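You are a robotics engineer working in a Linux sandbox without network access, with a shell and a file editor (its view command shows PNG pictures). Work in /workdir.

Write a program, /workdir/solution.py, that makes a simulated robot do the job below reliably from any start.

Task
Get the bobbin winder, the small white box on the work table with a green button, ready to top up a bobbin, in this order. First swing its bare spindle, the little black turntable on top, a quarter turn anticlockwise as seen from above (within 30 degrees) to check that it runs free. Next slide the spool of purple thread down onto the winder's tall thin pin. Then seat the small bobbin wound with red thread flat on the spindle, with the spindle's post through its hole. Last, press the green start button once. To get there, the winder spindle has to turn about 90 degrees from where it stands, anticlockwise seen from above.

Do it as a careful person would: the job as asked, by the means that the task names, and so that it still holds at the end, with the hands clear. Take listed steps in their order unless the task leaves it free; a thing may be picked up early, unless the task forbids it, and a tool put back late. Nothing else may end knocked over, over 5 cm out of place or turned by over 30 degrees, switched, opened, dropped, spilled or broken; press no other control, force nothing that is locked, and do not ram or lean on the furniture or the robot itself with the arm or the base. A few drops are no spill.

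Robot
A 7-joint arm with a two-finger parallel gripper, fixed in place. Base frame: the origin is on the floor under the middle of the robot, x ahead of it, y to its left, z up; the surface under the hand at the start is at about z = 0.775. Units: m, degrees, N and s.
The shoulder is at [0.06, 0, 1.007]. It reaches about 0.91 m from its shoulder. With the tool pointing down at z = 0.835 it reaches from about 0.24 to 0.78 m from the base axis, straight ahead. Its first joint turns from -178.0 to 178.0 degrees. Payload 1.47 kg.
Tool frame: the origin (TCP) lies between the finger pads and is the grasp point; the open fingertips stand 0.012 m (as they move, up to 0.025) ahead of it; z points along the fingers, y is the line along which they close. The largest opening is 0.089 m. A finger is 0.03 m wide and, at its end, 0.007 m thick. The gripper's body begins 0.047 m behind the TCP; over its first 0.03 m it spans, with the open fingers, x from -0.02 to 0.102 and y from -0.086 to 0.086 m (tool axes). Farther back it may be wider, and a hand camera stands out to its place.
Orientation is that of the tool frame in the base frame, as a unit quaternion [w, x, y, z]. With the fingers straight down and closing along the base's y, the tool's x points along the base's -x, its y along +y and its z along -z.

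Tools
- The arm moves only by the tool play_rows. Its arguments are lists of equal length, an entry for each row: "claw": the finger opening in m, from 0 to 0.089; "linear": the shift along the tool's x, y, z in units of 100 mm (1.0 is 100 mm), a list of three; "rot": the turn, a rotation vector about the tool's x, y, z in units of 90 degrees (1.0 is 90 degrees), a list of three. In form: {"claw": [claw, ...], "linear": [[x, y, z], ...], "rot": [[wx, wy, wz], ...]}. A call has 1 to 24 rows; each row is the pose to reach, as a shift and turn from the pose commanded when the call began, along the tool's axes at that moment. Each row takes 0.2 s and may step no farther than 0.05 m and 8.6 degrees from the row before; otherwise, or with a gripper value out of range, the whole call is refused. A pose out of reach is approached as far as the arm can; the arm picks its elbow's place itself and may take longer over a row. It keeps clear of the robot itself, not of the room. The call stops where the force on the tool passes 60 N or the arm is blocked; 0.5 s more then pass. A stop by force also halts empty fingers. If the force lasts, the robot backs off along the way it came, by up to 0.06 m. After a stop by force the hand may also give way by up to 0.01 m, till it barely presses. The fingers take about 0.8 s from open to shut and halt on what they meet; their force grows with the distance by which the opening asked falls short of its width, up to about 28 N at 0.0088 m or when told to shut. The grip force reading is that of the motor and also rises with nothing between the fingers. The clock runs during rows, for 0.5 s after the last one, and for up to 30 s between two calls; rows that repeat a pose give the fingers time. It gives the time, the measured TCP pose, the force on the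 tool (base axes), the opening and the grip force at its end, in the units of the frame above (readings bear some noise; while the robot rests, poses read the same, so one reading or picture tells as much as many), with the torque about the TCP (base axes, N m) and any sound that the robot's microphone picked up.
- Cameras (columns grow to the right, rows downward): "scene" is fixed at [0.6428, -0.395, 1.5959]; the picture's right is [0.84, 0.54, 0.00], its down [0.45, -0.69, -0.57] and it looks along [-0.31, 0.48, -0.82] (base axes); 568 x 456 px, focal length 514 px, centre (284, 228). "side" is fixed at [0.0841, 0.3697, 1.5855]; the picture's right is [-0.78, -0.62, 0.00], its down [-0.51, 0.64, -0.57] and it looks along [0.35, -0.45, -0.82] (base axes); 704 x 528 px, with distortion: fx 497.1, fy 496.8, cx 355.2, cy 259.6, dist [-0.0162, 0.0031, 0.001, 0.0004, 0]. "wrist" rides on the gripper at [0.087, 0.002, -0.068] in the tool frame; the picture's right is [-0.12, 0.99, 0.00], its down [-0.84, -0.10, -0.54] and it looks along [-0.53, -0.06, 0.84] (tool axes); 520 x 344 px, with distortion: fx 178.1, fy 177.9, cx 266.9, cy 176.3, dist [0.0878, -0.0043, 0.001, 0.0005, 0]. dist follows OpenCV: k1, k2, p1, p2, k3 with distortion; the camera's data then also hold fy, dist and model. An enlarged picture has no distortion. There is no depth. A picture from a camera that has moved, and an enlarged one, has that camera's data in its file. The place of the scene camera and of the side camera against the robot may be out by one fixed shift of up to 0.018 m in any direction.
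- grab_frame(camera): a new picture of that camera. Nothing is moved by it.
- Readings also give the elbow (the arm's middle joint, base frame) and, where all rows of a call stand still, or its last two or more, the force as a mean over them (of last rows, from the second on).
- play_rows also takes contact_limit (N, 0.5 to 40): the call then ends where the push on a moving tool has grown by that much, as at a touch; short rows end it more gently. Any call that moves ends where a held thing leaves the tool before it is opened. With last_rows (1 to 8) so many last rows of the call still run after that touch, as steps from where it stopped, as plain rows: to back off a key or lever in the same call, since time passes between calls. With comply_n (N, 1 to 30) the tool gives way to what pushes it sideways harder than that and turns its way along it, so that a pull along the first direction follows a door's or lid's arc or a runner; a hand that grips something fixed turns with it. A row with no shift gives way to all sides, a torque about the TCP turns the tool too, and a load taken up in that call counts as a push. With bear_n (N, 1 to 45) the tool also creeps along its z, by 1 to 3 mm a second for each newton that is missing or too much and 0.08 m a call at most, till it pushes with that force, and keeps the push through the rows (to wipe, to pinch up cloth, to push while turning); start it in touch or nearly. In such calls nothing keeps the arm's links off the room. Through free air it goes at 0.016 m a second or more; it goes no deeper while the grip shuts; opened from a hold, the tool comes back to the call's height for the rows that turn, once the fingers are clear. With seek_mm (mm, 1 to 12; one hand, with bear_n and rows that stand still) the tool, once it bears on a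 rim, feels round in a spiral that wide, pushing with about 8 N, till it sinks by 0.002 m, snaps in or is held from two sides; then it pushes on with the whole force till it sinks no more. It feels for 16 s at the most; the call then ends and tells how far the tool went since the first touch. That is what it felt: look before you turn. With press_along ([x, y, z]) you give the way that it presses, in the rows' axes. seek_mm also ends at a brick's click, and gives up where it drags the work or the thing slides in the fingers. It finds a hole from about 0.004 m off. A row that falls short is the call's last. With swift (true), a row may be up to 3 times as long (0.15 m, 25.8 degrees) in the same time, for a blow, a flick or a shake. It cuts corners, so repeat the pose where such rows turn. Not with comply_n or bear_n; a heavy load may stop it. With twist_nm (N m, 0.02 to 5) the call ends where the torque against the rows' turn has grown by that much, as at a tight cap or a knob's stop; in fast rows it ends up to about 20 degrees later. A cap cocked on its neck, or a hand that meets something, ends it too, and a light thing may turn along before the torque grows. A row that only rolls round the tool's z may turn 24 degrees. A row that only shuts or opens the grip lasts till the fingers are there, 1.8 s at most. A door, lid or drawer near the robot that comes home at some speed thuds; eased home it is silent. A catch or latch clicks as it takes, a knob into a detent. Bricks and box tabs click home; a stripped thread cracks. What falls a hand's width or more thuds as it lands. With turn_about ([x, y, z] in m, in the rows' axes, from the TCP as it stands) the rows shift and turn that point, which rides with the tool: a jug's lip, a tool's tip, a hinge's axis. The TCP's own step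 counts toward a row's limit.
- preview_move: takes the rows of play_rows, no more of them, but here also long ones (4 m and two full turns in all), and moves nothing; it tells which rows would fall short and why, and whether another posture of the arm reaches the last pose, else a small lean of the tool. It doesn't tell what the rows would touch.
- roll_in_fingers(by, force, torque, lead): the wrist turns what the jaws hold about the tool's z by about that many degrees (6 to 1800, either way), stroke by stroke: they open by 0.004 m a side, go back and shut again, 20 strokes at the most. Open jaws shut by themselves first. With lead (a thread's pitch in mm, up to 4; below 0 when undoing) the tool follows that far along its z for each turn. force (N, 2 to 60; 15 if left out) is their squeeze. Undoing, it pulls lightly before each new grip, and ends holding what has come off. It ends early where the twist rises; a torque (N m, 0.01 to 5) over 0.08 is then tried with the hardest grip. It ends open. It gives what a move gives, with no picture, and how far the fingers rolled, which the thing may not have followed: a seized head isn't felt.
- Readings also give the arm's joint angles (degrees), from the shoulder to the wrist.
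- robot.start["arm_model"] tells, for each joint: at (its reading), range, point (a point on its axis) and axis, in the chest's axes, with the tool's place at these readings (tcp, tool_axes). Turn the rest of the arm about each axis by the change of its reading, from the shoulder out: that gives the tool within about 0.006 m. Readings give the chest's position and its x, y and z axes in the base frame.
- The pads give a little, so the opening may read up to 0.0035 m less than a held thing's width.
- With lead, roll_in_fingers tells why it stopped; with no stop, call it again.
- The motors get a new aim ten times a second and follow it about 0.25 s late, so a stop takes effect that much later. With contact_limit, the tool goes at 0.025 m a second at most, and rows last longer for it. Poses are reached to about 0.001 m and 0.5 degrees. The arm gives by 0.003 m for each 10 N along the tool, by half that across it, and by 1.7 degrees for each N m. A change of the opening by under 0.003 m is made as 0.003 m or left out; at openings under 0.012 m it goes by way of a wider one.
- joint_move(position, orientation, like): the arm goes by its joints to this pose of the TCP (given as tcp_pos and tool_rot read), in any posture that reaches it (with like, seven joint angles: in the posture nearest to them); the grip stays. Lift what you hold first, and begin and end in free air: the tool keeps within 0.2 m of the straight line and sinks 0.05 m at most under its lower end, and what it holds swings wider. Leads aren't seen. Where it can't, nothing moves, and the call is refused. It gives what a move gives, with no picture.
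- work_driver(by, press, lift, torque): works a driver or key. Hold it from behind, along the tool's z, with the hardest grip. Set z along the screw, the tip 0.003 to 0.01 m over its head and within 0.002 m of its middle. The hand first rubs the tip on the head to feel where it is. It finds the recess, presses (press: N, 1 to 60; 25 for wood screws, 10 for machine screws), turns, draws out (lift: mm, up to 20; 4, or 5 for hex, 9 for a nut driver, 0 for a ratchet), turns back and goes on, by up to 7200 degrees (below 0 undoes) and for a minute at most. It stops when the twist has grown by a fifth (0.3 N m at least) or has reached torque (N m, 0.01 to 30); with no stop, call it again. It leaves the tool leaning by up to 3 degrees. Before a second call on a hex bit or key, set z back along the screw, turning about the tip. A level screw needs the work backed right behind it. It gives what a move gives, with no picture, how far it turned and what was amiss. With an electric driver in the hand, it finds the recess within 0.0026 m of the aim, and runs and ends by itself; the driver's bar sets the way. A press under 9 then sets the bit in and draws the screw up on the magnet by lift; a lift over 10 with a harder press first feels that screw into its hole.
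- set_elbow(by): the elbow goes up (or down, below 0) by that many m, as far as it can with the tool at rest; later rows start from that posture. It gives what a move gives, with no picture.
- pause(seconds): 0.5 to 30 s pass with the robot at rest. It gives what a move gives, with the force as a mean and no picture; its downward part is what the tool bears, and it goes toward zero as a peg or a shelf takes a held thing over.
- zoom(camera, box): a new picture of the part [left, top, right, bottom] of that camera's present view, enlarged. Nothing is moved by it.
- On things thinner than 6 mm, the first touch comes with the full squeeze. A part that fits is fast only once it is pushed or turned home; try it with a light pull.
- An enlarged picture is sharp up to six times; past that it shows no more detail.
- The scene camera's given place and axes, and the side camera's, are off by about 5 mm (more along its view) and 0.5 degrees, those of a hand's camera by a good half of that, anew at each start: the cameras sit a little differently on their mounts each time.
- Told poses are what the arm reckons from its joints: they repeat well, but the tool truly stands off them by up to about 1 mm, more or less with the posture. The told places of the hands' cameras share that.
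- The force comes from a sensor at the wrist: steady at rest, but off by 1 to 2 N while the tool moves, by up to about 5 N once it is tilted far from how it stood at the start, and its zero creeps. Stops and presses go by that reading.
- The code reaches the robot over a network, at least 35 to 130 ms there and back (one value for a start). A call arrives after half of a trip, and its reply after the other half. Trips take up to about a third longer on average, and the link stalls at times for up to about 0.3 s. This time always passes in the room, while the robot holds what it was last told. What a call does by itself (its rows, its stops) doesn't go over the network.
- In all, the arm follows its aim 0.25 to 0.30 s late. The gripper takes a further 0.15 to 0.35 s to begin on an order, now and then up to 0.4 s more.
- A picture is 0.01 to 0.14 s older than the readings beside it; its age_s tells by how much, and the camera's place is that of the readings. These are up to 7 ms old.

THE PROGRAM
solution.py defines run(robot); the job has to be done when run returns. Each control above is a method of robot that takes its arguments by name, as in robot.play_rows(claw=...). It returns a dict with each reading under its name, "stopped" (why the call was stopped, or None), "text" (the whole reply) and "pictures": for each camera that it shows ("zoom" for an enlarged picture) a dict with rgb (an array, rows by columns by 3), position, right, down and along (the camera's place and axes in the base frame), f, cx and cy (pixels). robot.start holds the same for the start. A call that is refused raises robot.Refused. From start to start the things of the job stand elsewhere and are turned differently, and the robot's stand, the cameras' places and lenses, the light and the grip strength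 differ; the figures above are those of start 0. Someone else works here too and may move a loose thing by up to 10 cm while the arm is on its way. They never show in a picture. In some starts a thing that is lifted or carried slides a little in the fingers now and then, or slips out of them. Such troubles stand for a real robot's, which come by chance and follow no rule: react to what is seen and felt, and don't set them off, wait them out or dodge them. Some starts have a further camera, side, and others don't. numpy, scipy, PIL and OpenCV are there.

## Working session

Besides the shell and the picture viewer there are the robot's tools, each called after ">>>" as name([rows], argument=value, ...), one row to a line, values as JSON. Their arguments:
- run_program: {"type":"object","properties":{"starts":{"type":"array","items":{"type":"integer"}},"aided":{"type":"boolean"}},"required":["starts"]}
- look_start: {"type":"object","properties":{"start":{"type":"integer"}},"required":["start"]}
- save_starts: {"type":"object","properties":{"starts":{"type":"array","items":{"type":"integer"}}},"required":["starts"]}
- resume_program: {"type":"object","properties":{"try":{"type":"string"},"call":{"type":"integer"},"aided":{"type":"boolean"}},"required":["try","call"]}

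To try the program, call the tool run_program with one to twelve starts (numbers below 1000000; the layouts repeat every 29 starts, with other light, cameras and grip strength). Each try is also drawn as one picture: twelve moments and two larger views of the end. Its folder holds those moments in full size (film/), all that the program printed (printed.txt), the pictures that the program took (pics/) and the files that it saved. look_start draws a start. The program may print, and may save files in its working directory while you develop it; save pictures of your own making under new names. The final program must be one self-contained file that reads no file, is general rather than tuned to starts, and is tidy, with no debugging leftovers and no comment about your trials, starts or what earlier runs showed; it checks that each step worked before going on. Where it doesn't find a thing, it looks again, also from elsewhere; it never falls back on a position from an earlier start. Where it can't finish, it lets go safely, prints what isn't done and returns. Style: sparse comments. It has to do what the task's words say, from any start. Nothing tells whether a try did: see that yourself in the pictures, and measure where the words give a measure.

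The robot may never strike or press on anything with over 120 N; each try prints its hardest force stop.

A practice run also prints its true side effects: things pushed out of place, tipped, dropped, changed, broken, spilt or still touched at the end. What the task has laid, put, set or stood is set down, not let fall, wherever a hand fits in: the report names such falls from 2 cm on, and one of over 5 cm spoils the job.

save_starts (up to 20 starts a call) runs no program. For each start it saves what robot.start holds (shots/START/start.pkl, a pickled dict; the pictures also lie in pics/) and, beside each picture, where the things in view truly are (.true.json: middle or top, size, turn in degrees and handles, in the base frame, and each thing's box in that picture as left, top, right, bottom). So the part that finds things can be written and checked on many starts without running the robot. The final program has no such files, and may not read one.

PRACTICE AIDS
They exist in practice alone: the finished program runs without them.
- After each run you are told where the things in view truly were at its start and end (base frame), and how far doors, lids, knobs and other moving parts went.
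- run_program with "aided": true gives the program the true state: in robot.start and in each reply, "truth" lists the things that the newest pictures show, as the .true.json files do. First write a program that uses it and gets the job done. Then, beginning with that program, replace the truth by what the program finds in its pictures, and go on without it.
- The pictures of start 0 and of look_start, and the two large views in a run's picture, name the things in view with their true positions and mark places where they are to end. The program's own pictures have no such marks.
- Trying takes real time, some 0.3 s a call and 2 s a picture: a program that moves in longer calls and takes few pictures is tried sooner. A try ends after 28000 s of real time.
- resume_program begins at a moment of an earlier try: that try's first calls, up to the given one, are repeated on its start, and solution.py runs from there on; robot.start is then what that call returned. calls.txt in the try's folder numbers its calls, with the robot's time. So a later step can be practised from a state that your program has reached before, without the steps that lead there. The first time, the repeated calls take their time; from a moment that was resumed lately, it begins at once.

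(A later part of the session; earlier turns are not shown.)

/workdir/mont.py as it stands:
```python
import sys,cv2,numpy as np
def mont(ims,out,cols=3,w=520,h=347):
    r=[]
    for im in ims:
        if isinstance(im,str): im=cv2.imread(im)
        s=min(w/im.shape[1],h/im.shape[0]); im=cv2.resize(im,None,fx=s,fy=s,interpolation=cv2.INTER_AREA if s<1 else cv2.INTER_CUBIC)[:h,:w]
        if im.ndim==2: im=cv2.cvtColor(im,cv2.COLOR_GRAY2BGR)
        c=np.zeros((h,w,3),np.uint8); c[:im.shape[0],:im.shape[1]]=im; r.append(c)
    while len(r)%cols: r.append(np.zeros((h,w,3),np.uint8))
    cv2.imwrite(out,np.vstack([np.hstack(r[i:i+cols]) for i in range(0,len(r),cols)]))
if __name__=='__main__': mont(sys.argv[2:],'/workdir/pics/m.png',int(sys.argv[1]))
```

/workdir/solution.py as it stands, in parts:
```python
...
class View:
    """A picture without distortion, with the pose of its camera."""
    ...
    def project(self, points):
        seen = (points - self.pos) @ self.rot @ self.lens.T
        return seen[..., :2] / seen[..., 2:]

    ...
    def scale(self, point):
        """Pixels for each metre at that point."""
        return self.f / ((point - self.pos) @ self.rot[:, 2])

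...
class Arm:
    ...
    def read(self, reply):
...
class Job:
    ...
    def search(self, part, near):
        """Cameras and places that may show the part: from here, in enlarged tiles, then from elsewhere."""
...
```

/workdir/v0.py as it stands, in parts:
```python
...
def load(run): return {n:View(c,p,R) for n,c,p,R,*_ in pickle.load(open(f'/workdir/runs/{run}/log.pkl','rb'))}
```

```bash
cd /workdir && cut -c1-200 runs/011_start2/printed.txt | sed -n 55,360p | grep -v "in_hand\|green\| \. [-0-9]\|route\|< inspect\|< find\|> inspect\|> find\|survey\|stand_over\|go_to_best\|settle\|dark" | sed 's/ \+/ /g'
```

```text
 76 > put_on purple 0
 79 - locate #28 purple [257.6 570.3 769.1] 0.02 = Fix(purple [264.9 561.7 767.8] tilt 0.3 m0.92 #28 err[-7.1 1.7 -1.2]) 
 102 - locate #39 purple [265. 561.7 767.8] 0.04 = Fix(purple [272.4 560. 769.7] tilt 0.2 m0.88 #39 err[ 0.4 -0. 0.7]) 
 103 - locate #40 purple [272.4 560. 769.7] 0.008 = Fix(purple [272.4 559.8 769.8] tilt 0.2 m0.92 #40 err[ 0.4 -0.2 0.8]) 
 103 > pick_up Fix(purple [272.4 559.8 769.8] tilt 0.2 m0.92 #40 err[ 0.4 -0.2 0.8]) 152.2
 107 - locate #41 purple [272.4 559.8 769.8] 0.008 = Fix(purple [217.5 561.2 769.3] tilt 0.8 m0.82 #41 err[-0.5 1.2 0.3]) 
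Trying to slide the spool onto the pin: the purple spool is no longer where it was.
 107 > recover 
 108 > put_on purple 1
 110 - locate #43 purple [210.9 580.1 769.1] 0.02 = None 
 113 - locate #46 purple [221.8 554.5 769.1] 0.02 = Fix(purple [217.5 560.7 769.6] tilt 0.5 m0.86 #46 err[-0.5 0.7 0.6]) 
 139 - locate #57 purple [217.5 560.7 769.6] 0.04 = Fix(purple [218.2 560.5 769.4] tilt 0.1 m0.88 #57 err[0.2 0.5 0.4]) 
 140 - locate #58 purple [218.2 560.5 769.4] 0.008 = Fix(purple [218.3 560.2 769.6] tilt 0.1 m0.96 #58 err[0.3 0.2 0.6]) 
 140 > pick_up Fix(purple [218.3 560.2 769.6] tilt 0.1 m0.96 #58 err[0.3 0.2 0.6]) 152.2
 147 - locate #59 purple [218.3 560.2 769.6] 0.008 = None 
Trying to slide the spool onto the pin: the purple spool is no longer where it was.
 147 > recover 
 148 > put_on purple 2
 150 - locate #61 purple [217.2 571.5 769.1] 0.02 = Fix(purple [202.8 571.3 766.1] tilt 1.0 m0.60 #61 err[-15.2 11.3 -2.9]) 
 176 - locate #72 purple [202.8 571.3 766.1] 0.04 = Fix(purple [218.6 560.6 769.7] tilt 0.3 m0.85 #72 err[0.6 0.6 0.7]) 
 177 - locate #73 purple [218.6 560.6 769.7] 0.008 = Fix(purple [218.4 560.4 769.7] tilt 0.3 m0.90 #73 err[0.4 0.4 0.7]) 
 177 > pick_up Fix(purple [218.4 560.4 769.7] tilt 0.3 m0.90 #73 err[0.4 0.4 0.7]) 252.2
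 184 - locate #74 purple [218.4 560.4 769.7] 0.008 = Fix(purple [218.3 560.2 769.6] tilt 0.4 m0.96 #74 err[0.3 0.2 0.6]) 
 186 - locate #75 purple [218.3 560.2 769.6] 0.008 = Fix(purple [218. 561.3 769.4] tilt 1.1 m0.82 #75 err[0. 1.3 0.4]) 
 188 > slide_on 
 190 ! play_rows stopped in row 19: the held thing left the tool; the commanded pose is now the measured one None [0.2658, 0.5281, 0.844] [0.5, -0.8, -1.1]
Trying to slide the spool onto the pin: the purple spool slipped out of the fingers.
 190 > recover 
 191 > put_on purple 3
 193 - locate #77 purple [274.1 539.8 769.1] 0.02 = None 
 195 - locate #79 purple [272.2 532.5 769.1] 0.02 = Fix(purple [262.6 540.7 788.7] tilt 89.2 m0.65 #79 err[-20.4 16.7 30.7]) 
 218 - locate #90 purple [262.6 540.7 788.7] 0.04 = Fix(purple [277.8 525.3 752.4] tilt 82.1 m0.80 #90 err[-5.2 1.3 -5.6]) 
 219 - locate #91 purple [277.8 525.3 752.4] 0.008 = Fix(purple [277.8 525.4 752.4] tilt 81.7 m0.85 #91 err[-5.2 1.4 -5.6]) 
 219 > pick_up Fix(purple [277.8 525.4 752.4] tilt 81.7 m0.85 #91 err[-5.2 1.4 -5.6]) 52.18
 219 > pick_up Fix(purple [277.8 525.4 752.4] tilt 81.7 m0.85 #91 err[-5.2 1.4 -5.6]) 52.18
 225 - locate #92 purple [277.8 525.4 752.4] 0.008 = Fix(purple [282.4 525.6 758.4] tilt 87.1 m0.80 #92 err[-0.6 1.6 0.4]) 
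Trying to slide the spool onto the pin: the purple spool is no longer where it was.
 225 > recover 
 226 > put_on purple 4
 228 - locate #94 purple [274.6 539.4 769.1] 0.02 = None 
 230 - locate #96 purple [277.2 529.9 769.1] 0.02 = Fix(purple [276.5 525. 752.2] tilt 86.5 m0.67 #96 err[-6.5 1. -5.8]) 
 254 - locate #107 purple [274.3 527.4 757.3] 0.04 = Fix(purple [283.5 524.9 756.8] tilt 87.5 m0.69 #107 err[ 0.5 0.9 -1.2]) 
 255 - locate #108 purple [283.5 524.9 756.8] 0.008 = Fix(purple [294.4 520.4 739.9] tilt 83.3 m0.86 #108 err[ 11.4 -3.6 -18.1]) 
 255 > pick_up Fix(purple [294.4 520.4 739.9] tilt 83.3 m0.86 #108 err[ 11.4 -3.6 -18.1]) 152.2
 255 > pick_up Fix(purple [294.4 520.4 739.9] tilt 83.3 m0.86 #108 err[ 11.4 -3.6 -18.1]) 152.2
Trying to slide the spool onto the pin: there is no room for the hand.
 255 > recover 
 256 > put_on purple 5
 258 - locate #110 purple [274.1 539.7 769.1] 0.02 = None 
 260 - locate #112 purple [275.3 528.9 769.1] 0.02 = Fix(purple [275. 526.8 756.1] tilt 86.6 m0.70 #112 err[-8. 2.8 -1.9]) 
 284 - locate #123 purple [274.5 527.3 757.3] 0.04 = Fix(purple [292.1 521.1 743. ] tilt 85.2 m0.75 #123 err[ 9.1 -2.9 -15. ]) 
 285 - locate #124 purple [292.1 521.1 743. ] 0.008 = Fix(purple [283.1 524.8 756.4] tilt 87.3 m0.75 #124 err[ 0.1 0.8 -1.6]) 
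 285 > pick_up Fix(purple [283.1 524.8 756.4] tilt 87.3 m0.75 #124 err[ 0.1 0.8 -1.6]) 152.2
 285 > pick_up Fix(purple [283.1 524.8 756.4] tilt 87.3 m0.75 #124 err[ 0.1 0.8 -1.6]) 152.2
 289 - locate #125 purple [283.1 524.8 756.4] 0.008 = Fix(purple [283. 524.8 757.3] tilt 87.4 m0.75 #125 err[ 0. 0.8 -0.7]) 
 291 - locate #126 purple [283. 524.8 757.3] 0.008 = Fix(purple [280. 526.3 762.1] tilt 89.3 m0.81 #126 err[-3. 2.3 4.1]) 
 293 > set_aside -0.2902
 296 > set_down 
 297 ! play_rows stopped in row 10: the force on the tool changed by as much as was asked; the commanded pose now lies on the row's line, as far along as the tool got None [0.3396, 0.334, 0.7708] [
Trying to slide the spool onto the pin: the purple spool lay badly and was moved into the open.
 299 > recover 
 300 > put_on purple 6
 302 - locate #128 purple [334.4 349.5 769.1] 0.02 = Fix(purple [333.6 346.5 767.3] tilt 90.0 m0.85 #128 err[-6.4 12.5 9.3]) 
 325 - locate #139 purple [333.6 346.5 767.3] 0.04 = Fix(purple [339.6 335.2 756.9] tilt 86.0 m0.94 #139 err[-0.4 1.2 -1.1]) 
 326 - locate #140 purple [339.6 335.2 756.9] 0.008 = Fix(purple [339.4 334.7 757.1] tilt 87.3 m0.79 #140 err[-0.6 0.7 -0.9]) 
 326 > pick_up Fix(purple [339.4 334.7 757.1] tilt 87.3 m0.79 #140 err[-0.6 0.7 -0.9]) 252.2
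 330 - locate #141 purple [339.4 334.7 757.1] 0.008 = Fix(purple [340.1 333.9 754.4] tilt 87.7 m0.91 #141 err[ 0.1 -0.1 -3.6]) 
 333 - locate #142 purple [340.1 333.9 754.4] 0.008 = Fix(purple [340.3 333.7 756.3] tilt 89.3 m0.75 #142 err[ 0.3 -0.3 -1.7]) 
 335 ! play_rows stopped in row 6: the held thing left the tool; the commanded pose is now the measured one None [0.3369, 0.3354, 0.8002] [-0.7, 1.4, 2.3]
Trying to slide the spool onto the pin: the purple spool slipped out of the fingers.
 335 > recover 
 338 > put_on purple 7
 340 - locate #144 purple [334.9 340.1 769.1] 0.02 = Fix(purple [336. 337. 768.] tilt 89.9 m0.84 #144 err[-6. 13. 11.]) 
 362 - locate #155 purple [335.9 337.1 768. ] 0.04 = Fix(purple [341.1 322.5 754.4] tilt 88.9 m0.88 #155 err[-0.9 -1.5 -2.6]) 
 363 - locate #156 purple [341.1 322.5 754.4] 0.008 = Fix(purple [340.9 322.6 754.3] tilt 88.7 m0.92 #156 err[-1.1 -1.4 -2.7]) 
 363 > pick_up Fix(purple [340.9 322.6 754.3] tilt 88.7 m0.92 #156 err[-1.1 -1.4 -2.7]) 52.18
 367 - locate #157 purple [340.9 322.6 754.3] 0.008 = Fix(purple [342.3 324. 753.7] tilt 88.8 m0.85 #157 err[ 0.3 -0. -3.3]) 
 370 - locate #158 purple [342.3 324. 753.7] 0.008 = Fix(purple [342.1 323.4 756.2] tilt 88.3 m0.65 #158 err[ 0.1 -0.6 -0.8]) 
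 372 > slide_on 
 378 - see_winder #159 [454. 523.6 792.4] 0.05 = True [444.32, 549.25, 789.44] 1.0019 51.73 pin 0.0001-0.0955j 
 379 - locate #160 purple [521.9 488. 900.6] 0.008 = Fix(purple [525. 486.3 897.4] tilt 45.7 m0.67 #160 err[ 3. -0.7 -3.6]) 
 379 - look_at_held = True Held([-5.63, 0.0, 19.86] -45.7) 
 381 > line_up [519.5 490. 835.6] 0.000567
 383 - locate #161 purple [519.6 490.3 862.6] 0.008 = Fix(purple [515.9 490.2 862.2] tilt 1.6 m0.71 #161 err[ 0.9 1.2 -0.8]) 
 383 - look_at_held = True Held([-2.87, 0.0, 17.56] -47.3) 
 385 - locate #162 purple [516.1 489. 868.3] 0.008 = Fix(purple [516. 490.1 868.6] tilt 1.4 m0.69 #162 err[ 1. 1.1 -0.4]) 
 385 - look_at_held = False Held([-3.05, 0.0, 17.53] -47.2) 
 387 - locate #163 purple [519.4 489.9 862.1] 0.008 = Fix(purple [519.2 490.5 862.3] tilt 0.2 m0.69 #163 err[ 1.2 1.5 -0.7]) 
 387 - look_at_held = False Held([-3.13, 0.0, 17.45] -47.2) 
 387 > push_down 0.8208 10
 406 < push_down = False 
 408 > look_at_seat purple
 409 - locate #164 purple [519.5 490. 814.1] 0.015 = Fix(purple [522.1 491.4 813.9] tilt 0.4 m0.94 #164 err[ 4.1 1.4 -0.1]) 
 409 < look_at_seat = Fix(purple [522.1 491.4 813.9] tilt 0.4 m0.94 #164 err[ 4.1 1.4 -0.1]) 
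 409 > put_on red 0
 411 - locate #166 red [227.5 828.4 748. ] 0.02 = None 
 413 - locate #168 red [407. 104.1 748. ] 0.02 = None 
 414 - locate #169 red [217.1 431.6 748. ] 0.02 = Fix(red [217.1 430.8 758.7] tilt 0.5 m0.87 #169 err[-11.9 8.8 10.7]) 
 439 - locate #180 red [217.1 430.8 758.7] 0.04 = None 
 440 - locate #181 red [217.1 430.8 758.7] 0.12 = None 
 443 - locate #182 red [217.1 430.8 758.7] 0.04 = Fix(red [230.7 424.4 754. ] tilt 1.5 m0.80 #182 err[1.7 2.4 6. ]) 
 444 - locate #183 red [230.7 424.4 754. ] 0.008 = Fix(red [230.9 424.7 755. ] tilt 1.0 m0.86 #183 err[1.9 2.7 7. ]) 
 444 > pick_up Fix(red [230.9 424.7 755. ] tilt 1.0 m0.86 #183 err[1.9 2.7 7. ]) -69.24
 448 - locate #184 red [230.9 424.7 755. ] 0.008 = Fix(red [229.5 422. 748.7] tilt 0.1 m0.84 #184 err[ 0.5 -0. 0.7]) 
Trying to seat the bobbin: the red bobbin is no longer where it was.
 448 > recover 
 449 > put_on red 1
 451 - locate #186 red [227.5 828.3 748. ] 0.02 = None 
 452 - locate #187 red [223.8 435.7 748. ] 0.02 = Fix(red [218.6 433.3 751.2] tilt 0.8 m0.88 #187 err[-10.4 11.3 3.2]) 
 476 - locate #198 red [218.6 433.3 751.2] 0.04 = None 
 477 - locate #199 red [218.6 433.3 751.2] 0.12 = None 
 480 - locate #200 red [218.6 433.3 751.2] 0.04 = Fix(red [231.1 424.5 753.9] tilt 1.4 m0.75 #200 err[2.1 2.5 5.9]) 
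 481 - locate #201 red [231.1 424.5 753.9] 0.008 = Fix(red [231.1 424.5 754. ] tilt 1.0 m0.83 #201 err[2.1 2.5 6. ]) 
 481 > pick_up Fix(red [231.1 424.5 754. ] tilt 1.0 m0.83 #201 err[2.1 2.5 6. ]) -69.24
 485 - locate #202 red [231.1 424.5 754. ] 0.008 = Fix(red [229.4 421.8 748.6] tilt 0.1 m0.85 #202 err[ 0.4 -0.2 0.6]) 
Trying to seat the bobbin: the red bobbin is no longer where it was.
 485 > recover 
 486 > put_on red 2
 488 - locate #204 red [227.5 828.4 748. ] 0.02 = None 
 489 - locate #205 red [223.8 435.7 748. ] 0.02 = Fix(red [218.5 433.3 751.1] tilt 0.8 m0.88 #205 err[-10.5 11.3 3.1]) 
```

```bash
cd /workdir && cut -c1-200 runs/011_start10/printed.txt | sed -n 55,300p | grep -v "in_hand\|green\| \. [-0-9]\|route\|< inspect\|< find\|> inspect\|> find\|survey\|stand_over\|go_to_best\|settle\|dark" | sed 's/ \+/ /g'
```

```text
 72 > put_on purple 0
 74 - locate #27 purple [537.1 115. 761.7] 0.02 = Fix(purple [531.2 111.4 771.3] tilt 0.5 m0.88 #27 err[ 6.2 12.4 8.3]) 
 98 - locate #38 purple [531.2 111.4 771.3] 0.04 = Fix(purple [524.7 99.6 761.4] tilt 0.2 m0.86 #38 err[-0.3 0.6 -1.6]) 
 99 - locate #39 purple [524.7 99.6 761.4] 0.008 = Fix(purple [524.5 99.3 761.6] tilt 0.1 m0.91 #39 err[-0.5 0.3 -1.4]) 
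 99 > pick_up Fix(purple [524.5 99.3 761.6] tilt 0.1 m0.91 #39 err[-0.5 0.3 -1.4]) 100.9
 107 - locate #40 purple [524.5 99.3 761.6] 0.008 = None 
Trying to slide the spool onto the pin: the purple spool is no longer where it was.
 107 > recover 
 108 > put_on purple 1
 110 - locate #42 purple [537.1 114.6 761.7] 0.02 = Fix(purple [531.3 111.4 771.4] tilt 0.5 m0.82 #42 err[ 6.3 12.4 8.4]) 
 136 - locate #53 purple [531.2 111.4 771.4] 0.04 = Fix(purple [524.6 99.8 761.4] tilt 0.1 m0.87 #53 err[-0.4 0.8 -1.6]) 
 137 - locate #54 purple [524.6 99.8 761.4] 0.008 = Fix(purple [524.4 99.6 761.6] tilt 0.1 m0.91 #54 err[-0.6 0.6 -1.4]) 
 137 > pick_up Fix(purple [524.4 99.6 761.6] tilt 0.1 m0.91 #54 err[-0.6 0.6 -1.4]) 100.9
 144 - locate #55 purple [524.4 99.6 761.6] 0.008 = None 
Trying to slide the spool onto the pin: the purple spool is no longer where it was.
 144 > recover 
 145 > put_on purple 2
 147 - locate #57 purple [537.2 114.6 761.7] 0.02 = Fix(purple [531.1 111.3 770.9] tilt 0.5 m0.87 #57 err[ 6.1 12.3 7.9]) 
 173 - locate #68 purple [531. 111.3 770.9] 0.04 = Fix(purple [524.8 99.9 761.2] tilt 0.2 m0.88 #68 err[-0.2 0.9 -1.8]) 
 174 - locate #69 purple [524.8 99.9 761.2] 0.008 = Fix(purple [524.6 99.5 761.6] tilt 0.1 m0.94 #69 err[-0.4 0.5 -1.4]) 
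 174 > pick_up Fix(purple [524.6 99.5 761.6] tilt 0.1 m0.94 #69 err[-0.4 0.5 -1.4]) 200.9
 182 - locate #70 purple [524.6 99.5 761.6] 0.008 = None 
Trying to slide the spool onto the pin: the purple spool is no longer where it was.
 182 > recover 
 183 > put_on purple 3
 185 - locate #72 purple [537.2 114.6 761.7] 0.02 = Fix(purple [531.3 111.4 771.5] tilt 0.5 m0.83 #72 err[ 6.3 12.4 8.5]) 
 210 - locate #83 purple [531.2 111.4 771.5] 0.04 = Fix(purple [523.9 100.2 761.3] tilt 0.2 m0.86 #83 err[-1.1 1.2 -1.7]) 
 211 - locate #84 purple [523.9 100.2 761.3] 0.008 = Fix(purple [524. 100. 761.5] tilt 0.1 m0.90 #84 err[-1. 1. -1.5]) 
 211 > pick_up Fix(purple [524. 100. 761.5] tilt 0.1 m0.90 #84 err[-1. 1. -1.5]) 0.9314
 218 - locate #85 purple [524. 100. 761.5] 0.008 = Fix(purple [524.4 98.3 761.5] tilt 0.2 m0.88 #85 err[-0.6 -0.7 -1.5]) 
 221 - locate #86 purple [524.4 98.3 761.5] 0.008 = Fix(purple [524.3 98.4 762. ] tilt 0.2 m0.90 #86 err[-0.7 -0.6 -1. ]) 
 223 > slide_on 
 227 - see_winder #87 [617.6 -66. 785. ] 0.05 = True [631.07, -43.31, 782.04] 1.0051 -0.10 pin -0.0000-0.0954j 
 228 - locate #88 purple [ 629.6 -130.5 897.9] 0.008 = Fix(purple [ 629.5 -130.4 897.8] tilt 0.4 m0.88 #88 err[ 0.5 -0.4 -1.2]) 
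 228 - look_at_held = False Held([8.84, 0.0, 13.13] 0.2) 
 230 > line_up [ 630.9 -139.2 828.2] 0.000567
 232 - locate #89 purple [ 631.2 -139.1 854.9] 0.008 = Fix(purple [ 631.2 -139.3 854.7] tilt 0.3 m0.87 #89 err[ 0.2 -0.3 -1.3]) 
 232 - look_at_held = False Held([8.76, 0.0, 13.21] 0.2) 
 232 > push_down 0.817 10
 250 < push_down = False 
 252 > look_at_seat purple
 253 - locate #90 purple [ 630.9 -139.2 806.7] 0.015 = Fix(purple [ 630.9 -138.6 806.6] tilt 0.3 m0.88 #90 err[-0.1 0.4 -1.4]) 
 253 < look_at_seat = Fix(purple [ 630.9 -138.6 806.6] tilt 0.3 m0.88 #90 err[-0.1 0.4 -1.4]) 
 253 > put_on red 0
 256 - locate #93 red [ 590.8 -691.8 740.6] 0.02 = None 
 257 - locate #94 red [ 602.3 -657.3 740.6] 0.02 = None 
 265 - locate #102 red [505. 204.6 740.6] 0.02 = Fix(red [513.8 207. 783.8] tilt 1.1 m0.73 #102 err[19.8 17. 41.8]) 
 290 - locate #113 red [513.8 207. 783.8] 0.04 = Fix(red [492.8 190.8 742.5] tilt 2.3 m0.83 #113 err[-1.2 0.8 0.5]) 
 291 - locate #114 red [492.8 190.8 742.5] 0.008 = Fix(red [492.8 191.1 742.7] tilt 0.9 m0.89 #114 err[-1.2 1.1 0.7]) 
 291 > pick_up Fix(red [492.8 191.1 742.7] tilt 0.9 m0.89 #114 err[-1.2 1.1 0.7]) -121.1
 298 - locate #115 red [492.8 191.1 742.7] 0.008 = Fix(red [493. 190.4 741. ] tilt 0.1 m0.89 #115 err[-1. 0.4 -1. ]) 
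 301 - locate #116 red [493. 190.4 741. ] 0.008 = Fix(red [493.2 190.7 741. ] tilt 0.0 m0.92 #116 err[-0.8 0.7 -1. ]) 
 303 > slide_on 
 308 - see_winder #117 [617.5 -65.9 785. ] 0.05 = True [630.96, -43.39, 782.04] 1.0014 0.45 pin -0.0000-0.0954j 
 309 - locate #118 red [627.1 -49. 856.1] 0.008 = Fix(red [627.1 -48.6 855.9] tilt 24.3 m0.89 #118 err[ 0.1 0.4 -1.1]) 
 309 - look_at_held = False Held([8.15, 0.0, 23.0] -24.1) 
 312 > line_up [631. -43.4 796. ] 0.00021
 314 - locate #119 red [630.9 -43.5 801.8] 0.008 = Fix(red [638.3 -40. 807.5] tilt 6.6 m0.65 #119 err[6.3 3. 4.5]) 
 314 - look_at_held = True Held([13.31, -0.0, 14.49] -17.6) 
 316 - locate #120 red [638.7 -40. 813.5] 0.008 = Fix(red [638.7 -40.1 813.3] tilt 6.9 m0.69 #120 err[6.7 3.9 5.3]) 
 316 - look_at_held = False Held([13.33, 0.0, 14.6] -17.6) 
 317 ! play_rows stopped in row 4: the force on the tool changed by as much as was asked; the commanded pose now lies on the row's line, as far along as the tool got None [0.627, -0.046, 0.8244] [-
 319 - locate #121 red [634.5 -41.9 812.2] 0.008 = Fix(red [634.7 -41.8 812.3] tilt 3.2 m0.65 #121 err[6.7 3.2 5.3]) 
 319 - look_at_held = False Held([13.4, 0.0, 14.49] -17.6) 
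 320 ! play_rows stopped in row 3: the force on the tool changed by as much as was asked; the commanded pose now lies on the row's line, as far along as the tool got None [0.6245, -0.0466, 0.8239] 
 322 - locate #122 red [632.1 -43.1 812.4] 0.008 = Fix(red [632.4 -43. 812.5] tilt 2.1 m0.64 #122 err[6.4 4. 5.5]) 
 322 - look_at_held = False Held([13.58, 0.0, 14.42] -17.6) 
 323 ! play_rows stopped in row 3: the force on the tool changed by as much as was asked; the commanded pose now lies on the row's line, as far along as the tool got None [0.6239, -0.0467, 0.8239] 
 325 - locate #123 red [631.5 -42.9 812.1] 0.008 = Fix(red [631.4 -43.2 811.9] tilt 1.6 m0.65 #123 err[6.4 3.8 5.9]) 
 325 - look_at_held = False Held([13.52, 0.0, 14.55] -17.7) 
 326 ! play_rows stopped in row 3: the force on the tool changed by as much as was asked; the commanded pose now lies on the row's line, as far along as the tool got None [0.6234, -0.0466, 0.8237] 
 328 - locate #124 red [630.7 -43.2 811.8] 0.008 = Fix(red [630.9 -43.1 811.7] tilt 1.5 m0.63 #124 err[5.9 3.9 5.7]) 
 328 - look_at_held = False Held([13.6, 0.0, 14.53] -17.7) 
Trying to seat the bobbin: the red bobbin can't be lined up.
 328 > recover 
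 329 > set_aside -17.69
 332 > set_down 
 333 ! play_rows stopped in row 12: the force on the tool changed by as much as was asked; the commanded pose now lies on the row's line, as far along as the tool got None [0.3891, -0.0721, 0.7663]
 336 > put_on red 1
 338 - locate #126 red [ 505.8 -606.1 740.6] 0.02 = None 
 339 - locate #127 red [399.6 -58.7 740.6] 0.02 = Fix(red [403.8 -54. 761.7] tilt 0.5 m0.87 #127 err[12.8 18. 19.7]) 
 361 - locate #138 red [403.8 -54. 761.7] 0.04 = None 
 362 - locate #139 red [403.8 -54. 761.7] 0.12 = None 
 365 - locate #140 red [403.8 -54. 761.7] 0.04 = Fix(red [392.5 -71.3 746.4] tilt 2.2 m0.77 #140 err[1.5 0.7 4.4]) 
 366 - locate #141 red [392.5 -71.3 746.4] 0.008 = Fix(red [392.5 -71.4 746.5] tilt 1.3 m0.84 #141 err[1.5 0.6 4.5]) 
 366 > pick_up Fix(red [392.5 -71.4 746.5] tilt 1.3 m0.84 #141 err[1.5 0.6 4.5]) -120.5
 370 - locate #142 red [392.5 -71.4 746.5] 0.008 = Fix(red [390.3 -71.5 740.8] tilt 0.1 m0.81 #142 err[-0.7 0.5 -1.2]) 
Trying to seat the bobbin: the red bobbin is no longer where it was.
 370 > recover 
 371 > put_on red 2
 373 - locate #144 red [ 505.3 -606.5 740.6] 0.02 = None 
 374 - locate #145 red [399.9 -59. 740.6] 0.02 = Fix(red [403.9 -53.9 762. ] tilt 0.5 m0.86 #145 err[12.9 18.1 20. ]) 
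 397 - locate #156 red [403.9 -53.9 762. ] 0.04 = Fix(red [392.6 -72.1 747.2] tilt 2.4 m0.80 #156 err[ 1.6 -0.1 5.2]) 
 398 - locate #157 red [392.6 -72.1 747.2] 0.008 = Fix(red [392.6 -72.1 747. ] tilt 1.4 m0.87 #157 err[ 1.6 -0.1 5. ]) 
 398 > pick_up Fix(red [392.6 -72.1 747. ] tilt 1.4 m0.87 #157 err[ 1.6 -0.1 5. ]) -20.52
```

```bash
cd /workdir && cat > show2.py <<'E'
import sys,pickle,cv2
from mont import mont
ims=[]
for a in sys.argv[1:]:
    if 'start' in a: D=pickle.load(open(f'/workdir/runs/{a}/drawn.pkl','rb')); r=a.split('start')[1]; continue
    for n in range(int(a.split('-')[0]),int(a.split('-')[-1])+1):
        im=cv2.imdecode(D[n],1); cv2.putText(im,f'{r}:{n}',(5,30),0,1,(0,0,255),2); ims.append(im)
c=2 if len(ims)<5 else 3 if len(ims)<13 else 4 if len(ims)<21 else 6
mont(ims,'/workdir/pics/m.png',c,1560//c,1032//c)
E
python3 show2.py 011_start10 40 70 119 138 141 011_start2 59 108 180 183 011_start0 81 146 43
```

```text
(no output)
```

View /workdir/pics/m.png

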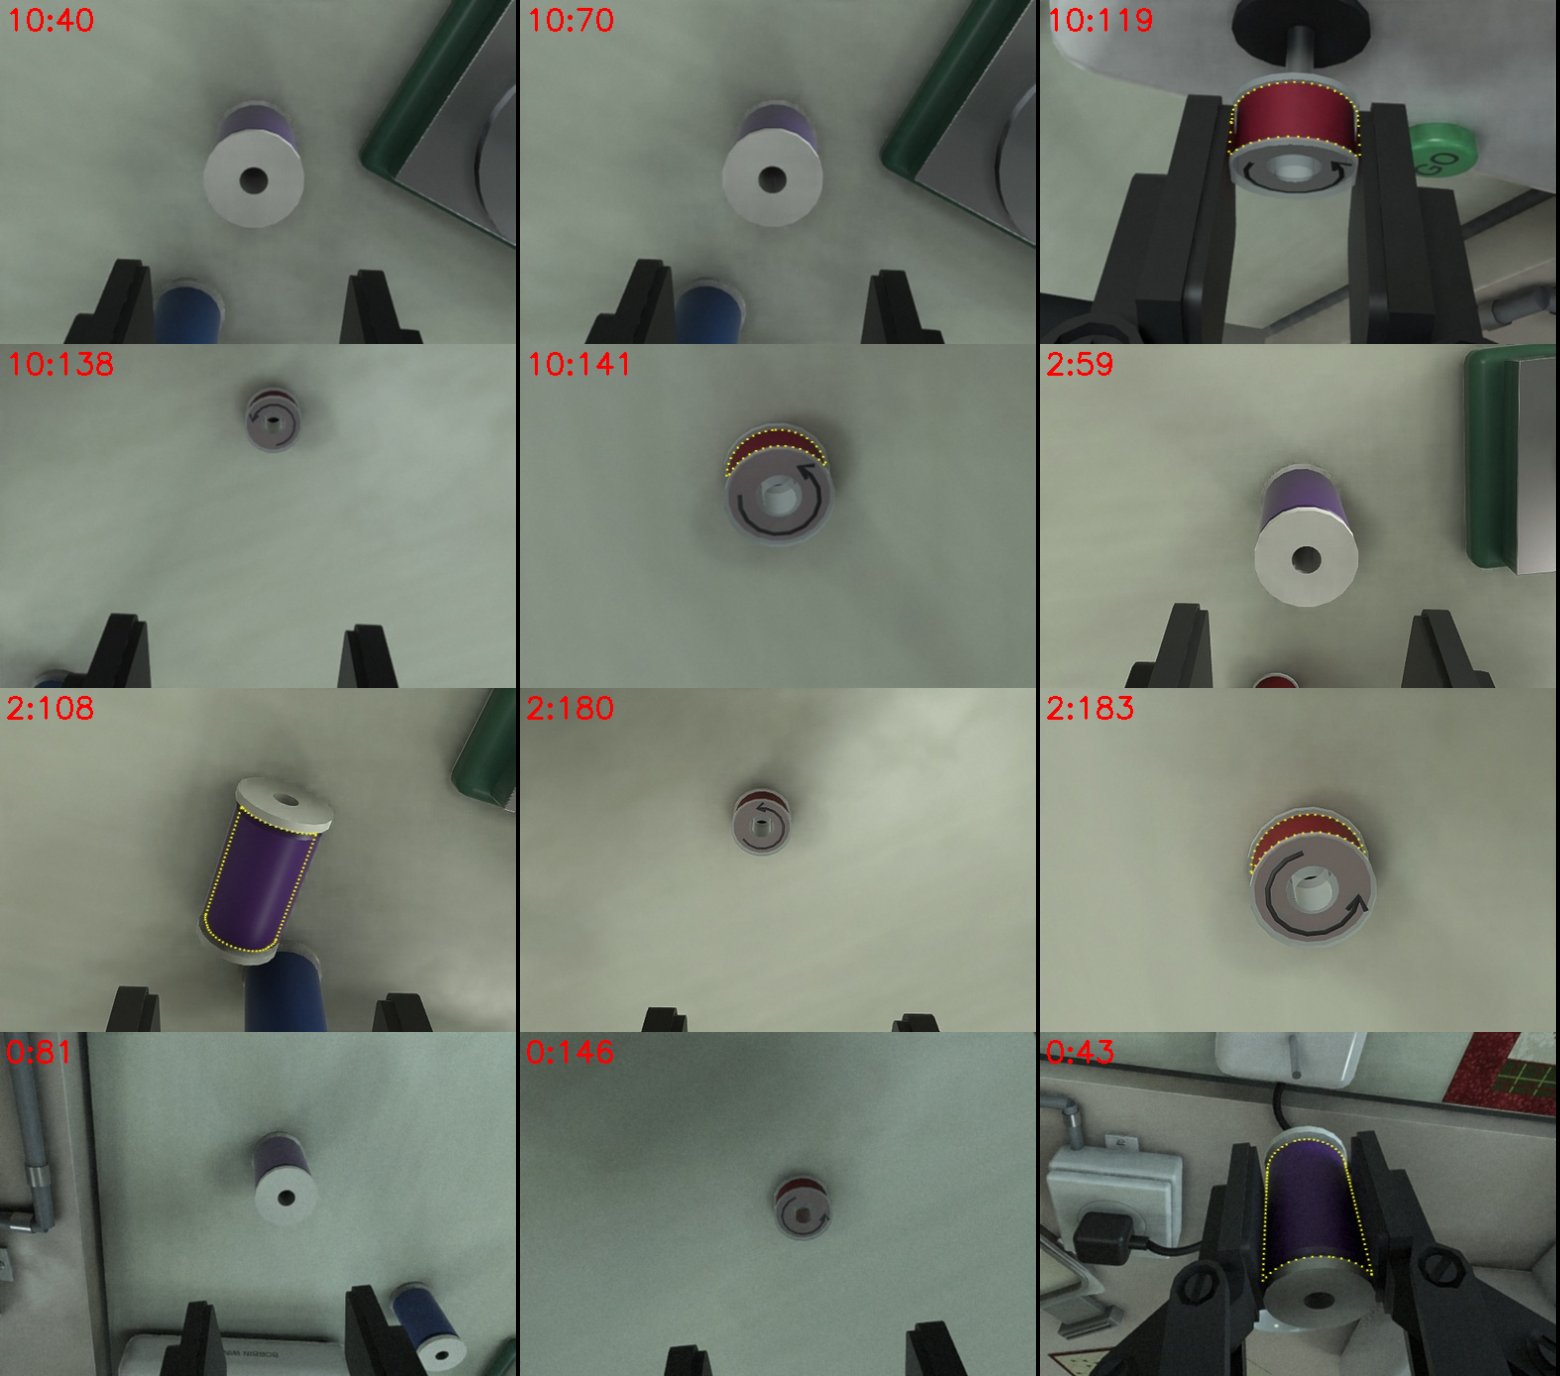

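```bash
cd /workdir && nproc && cat > mkbench.py <<'E'
# bench cases from old-style logs
import re,pickle,glob,numpy as np,cv2,sys
sys.path.insert(0,'/workdir')
import solution as S
cases=[]
num=lambda s: np.array([float(x) for x in s.split()])/1000
for run in ['009_start1','010_start1','011_start0','011_start2','011_start10','011_start11']:
    L=pickle.load(open(f'runs/{run}/log.pkl','rb')); V={e[1]:e for e in L if e[0]=='view'}
    lines=open(f'runs/{run}/printed.txt').read().split('\n'); cs=[]
    for i,l in enumerate(lines):
        m=re.search(r'- locate #(\d+) (\w+) \[([^\]]*)\] ([\d.]+) (\[\[.*\]\] )?= (.*)',l)
        if not m: continue
        n,col,near,within,ax,res=m.groups(); n=int(n)
        f=re.search(r'Fix\(\w+ \[([^\]]*)\] tilt ([\d.]+) m([\d.]+) #\d+( err\[([^\]]*)\])?',res)
        old=num(f[1]) if f else None; truth=old-num(f[5]) if f and f[5] else None
        held=any('look_at_held' in x for x in lines[i+1:i+3]) and not any('- locate' in x for x in lines[i+1:i+2]) and col in('purple','red')
        _,_,cam,pic,cast,mount,pos,rot=V[n]
        cs.append(dict(run=run,n=n,colour=col,near=num(near),within=float(within),up=bool(ax),old=old,truth=truth,held=held,cam=cam,pic=pic,cast=cast,mount=mount,pos=pos,rot=rot))
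    for i,c in enumerate(cs):
        if c['truth'] is None and c['colour']!='green' and not c['held']:
            c['truth']=next((d['truth'] for d in cs[i:] if d['colour']==c['colour'] and d['truth'] is not None),None); c['guess']=True
    cases+=cs
pickle.dump(cases,open('bench0.pkl','wb'))
from collections import Counter
print(Counter((c['colour'],c['cam'],c['held']) for c in cases))
E
python3 mkbench.py
cat > e1.py <<'E'
import pickle,numpy as np,cv2,sys
import solution as S
from mont import mont
C={(c['run'].split('start')[1] if c['run'][:3]=='011' else c['run'],c['n']):c for c in pickle.load(open('bench0.pkl','rb'))}
ims=[]
for k in [('10',40),('10',119),('10',141),('2',108),('2',183),('0',149),('0',43),('11',92),('0',155)]:
    c=C[k]; v=S.View(dict(c['pic'],rgb=cv2.imdecode(c['pic']['rgb'],1)),c['cast'])
    L=np.sqrt(cv2.GaussianBlur(v.rgb.astype(np.float32),(0,0),1.1)+5)
    gx,gy=cv2.Sobel(L,-1,1,0)/8,cv2.Sobel(L,-1,0,1)/8
    t=((gx+1j*gy)**2).sum(2); mag=np.sqrt(np.abs(t)).astype(np.float32); d=np.sqrt(t)/(mag+1e-9)
    Y,X=np.indices(mag.shape).astype(np.float32)
    a,b=(cv2.remap(mag,X+s*d.real.astype(np.float32),Y+s*d.imag.astype(np.float32),1) for s in(-1,1))
    med=np.median(mag); e=(mag>a)&(mag>=b)&(mag>3.5*med); print(k,med,e.sum())
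    u=v.project(c['truth']).astype(int); h=int(v.scale(c['truth'])*(0.018 if c['colour']=='red' else 0.036))
    sl=np.s_[max(0,u[1]-h):u[1]+h,max(0,u[0]-h):u[0]+h]
    im=np.clip(v.rgb[sl][:,:,::-1]*1.4,0,255).astype(np.uint8); ims.append(im); ims.append(np.repeat((e*np.clip(mag/med*20,80,255)).astype(np.uint8)[sl][...,None],3,2))
mont(ims,'pics/m.png',6,280,280)
E
python3 e1.py
```

```text
2
Counter({('red', 'wrist', False): 106, ('dark', 'wrist', False): 96, ('purple', 'wrist', False): 79, ('green', 'wrist', False): 50, ('purple', 'wrist', True): 28, ('red', 'scene', False): 21, ('red', 'side', False): 21, ('purple', 'scene', False): 17, ('red', 'wrist', True): 17, ('green', 'scene', False): 6, ('dark', 'scene', False): 6, ('purple', 'side', False): 5})
('10', 40) 0.035984315 5751
('10', 119) 0.046546005 7718
('10', 141) 0.020836893 3153
('2', 108) 0.035143673 5130
('2', 183) 0.019088916 4124
('0', 149) 0.044185236 2184
('0', 43) 0.1250884 10623
('11', 92) 0.03513351 6740
('0', 155) 0.053991094 5480
```

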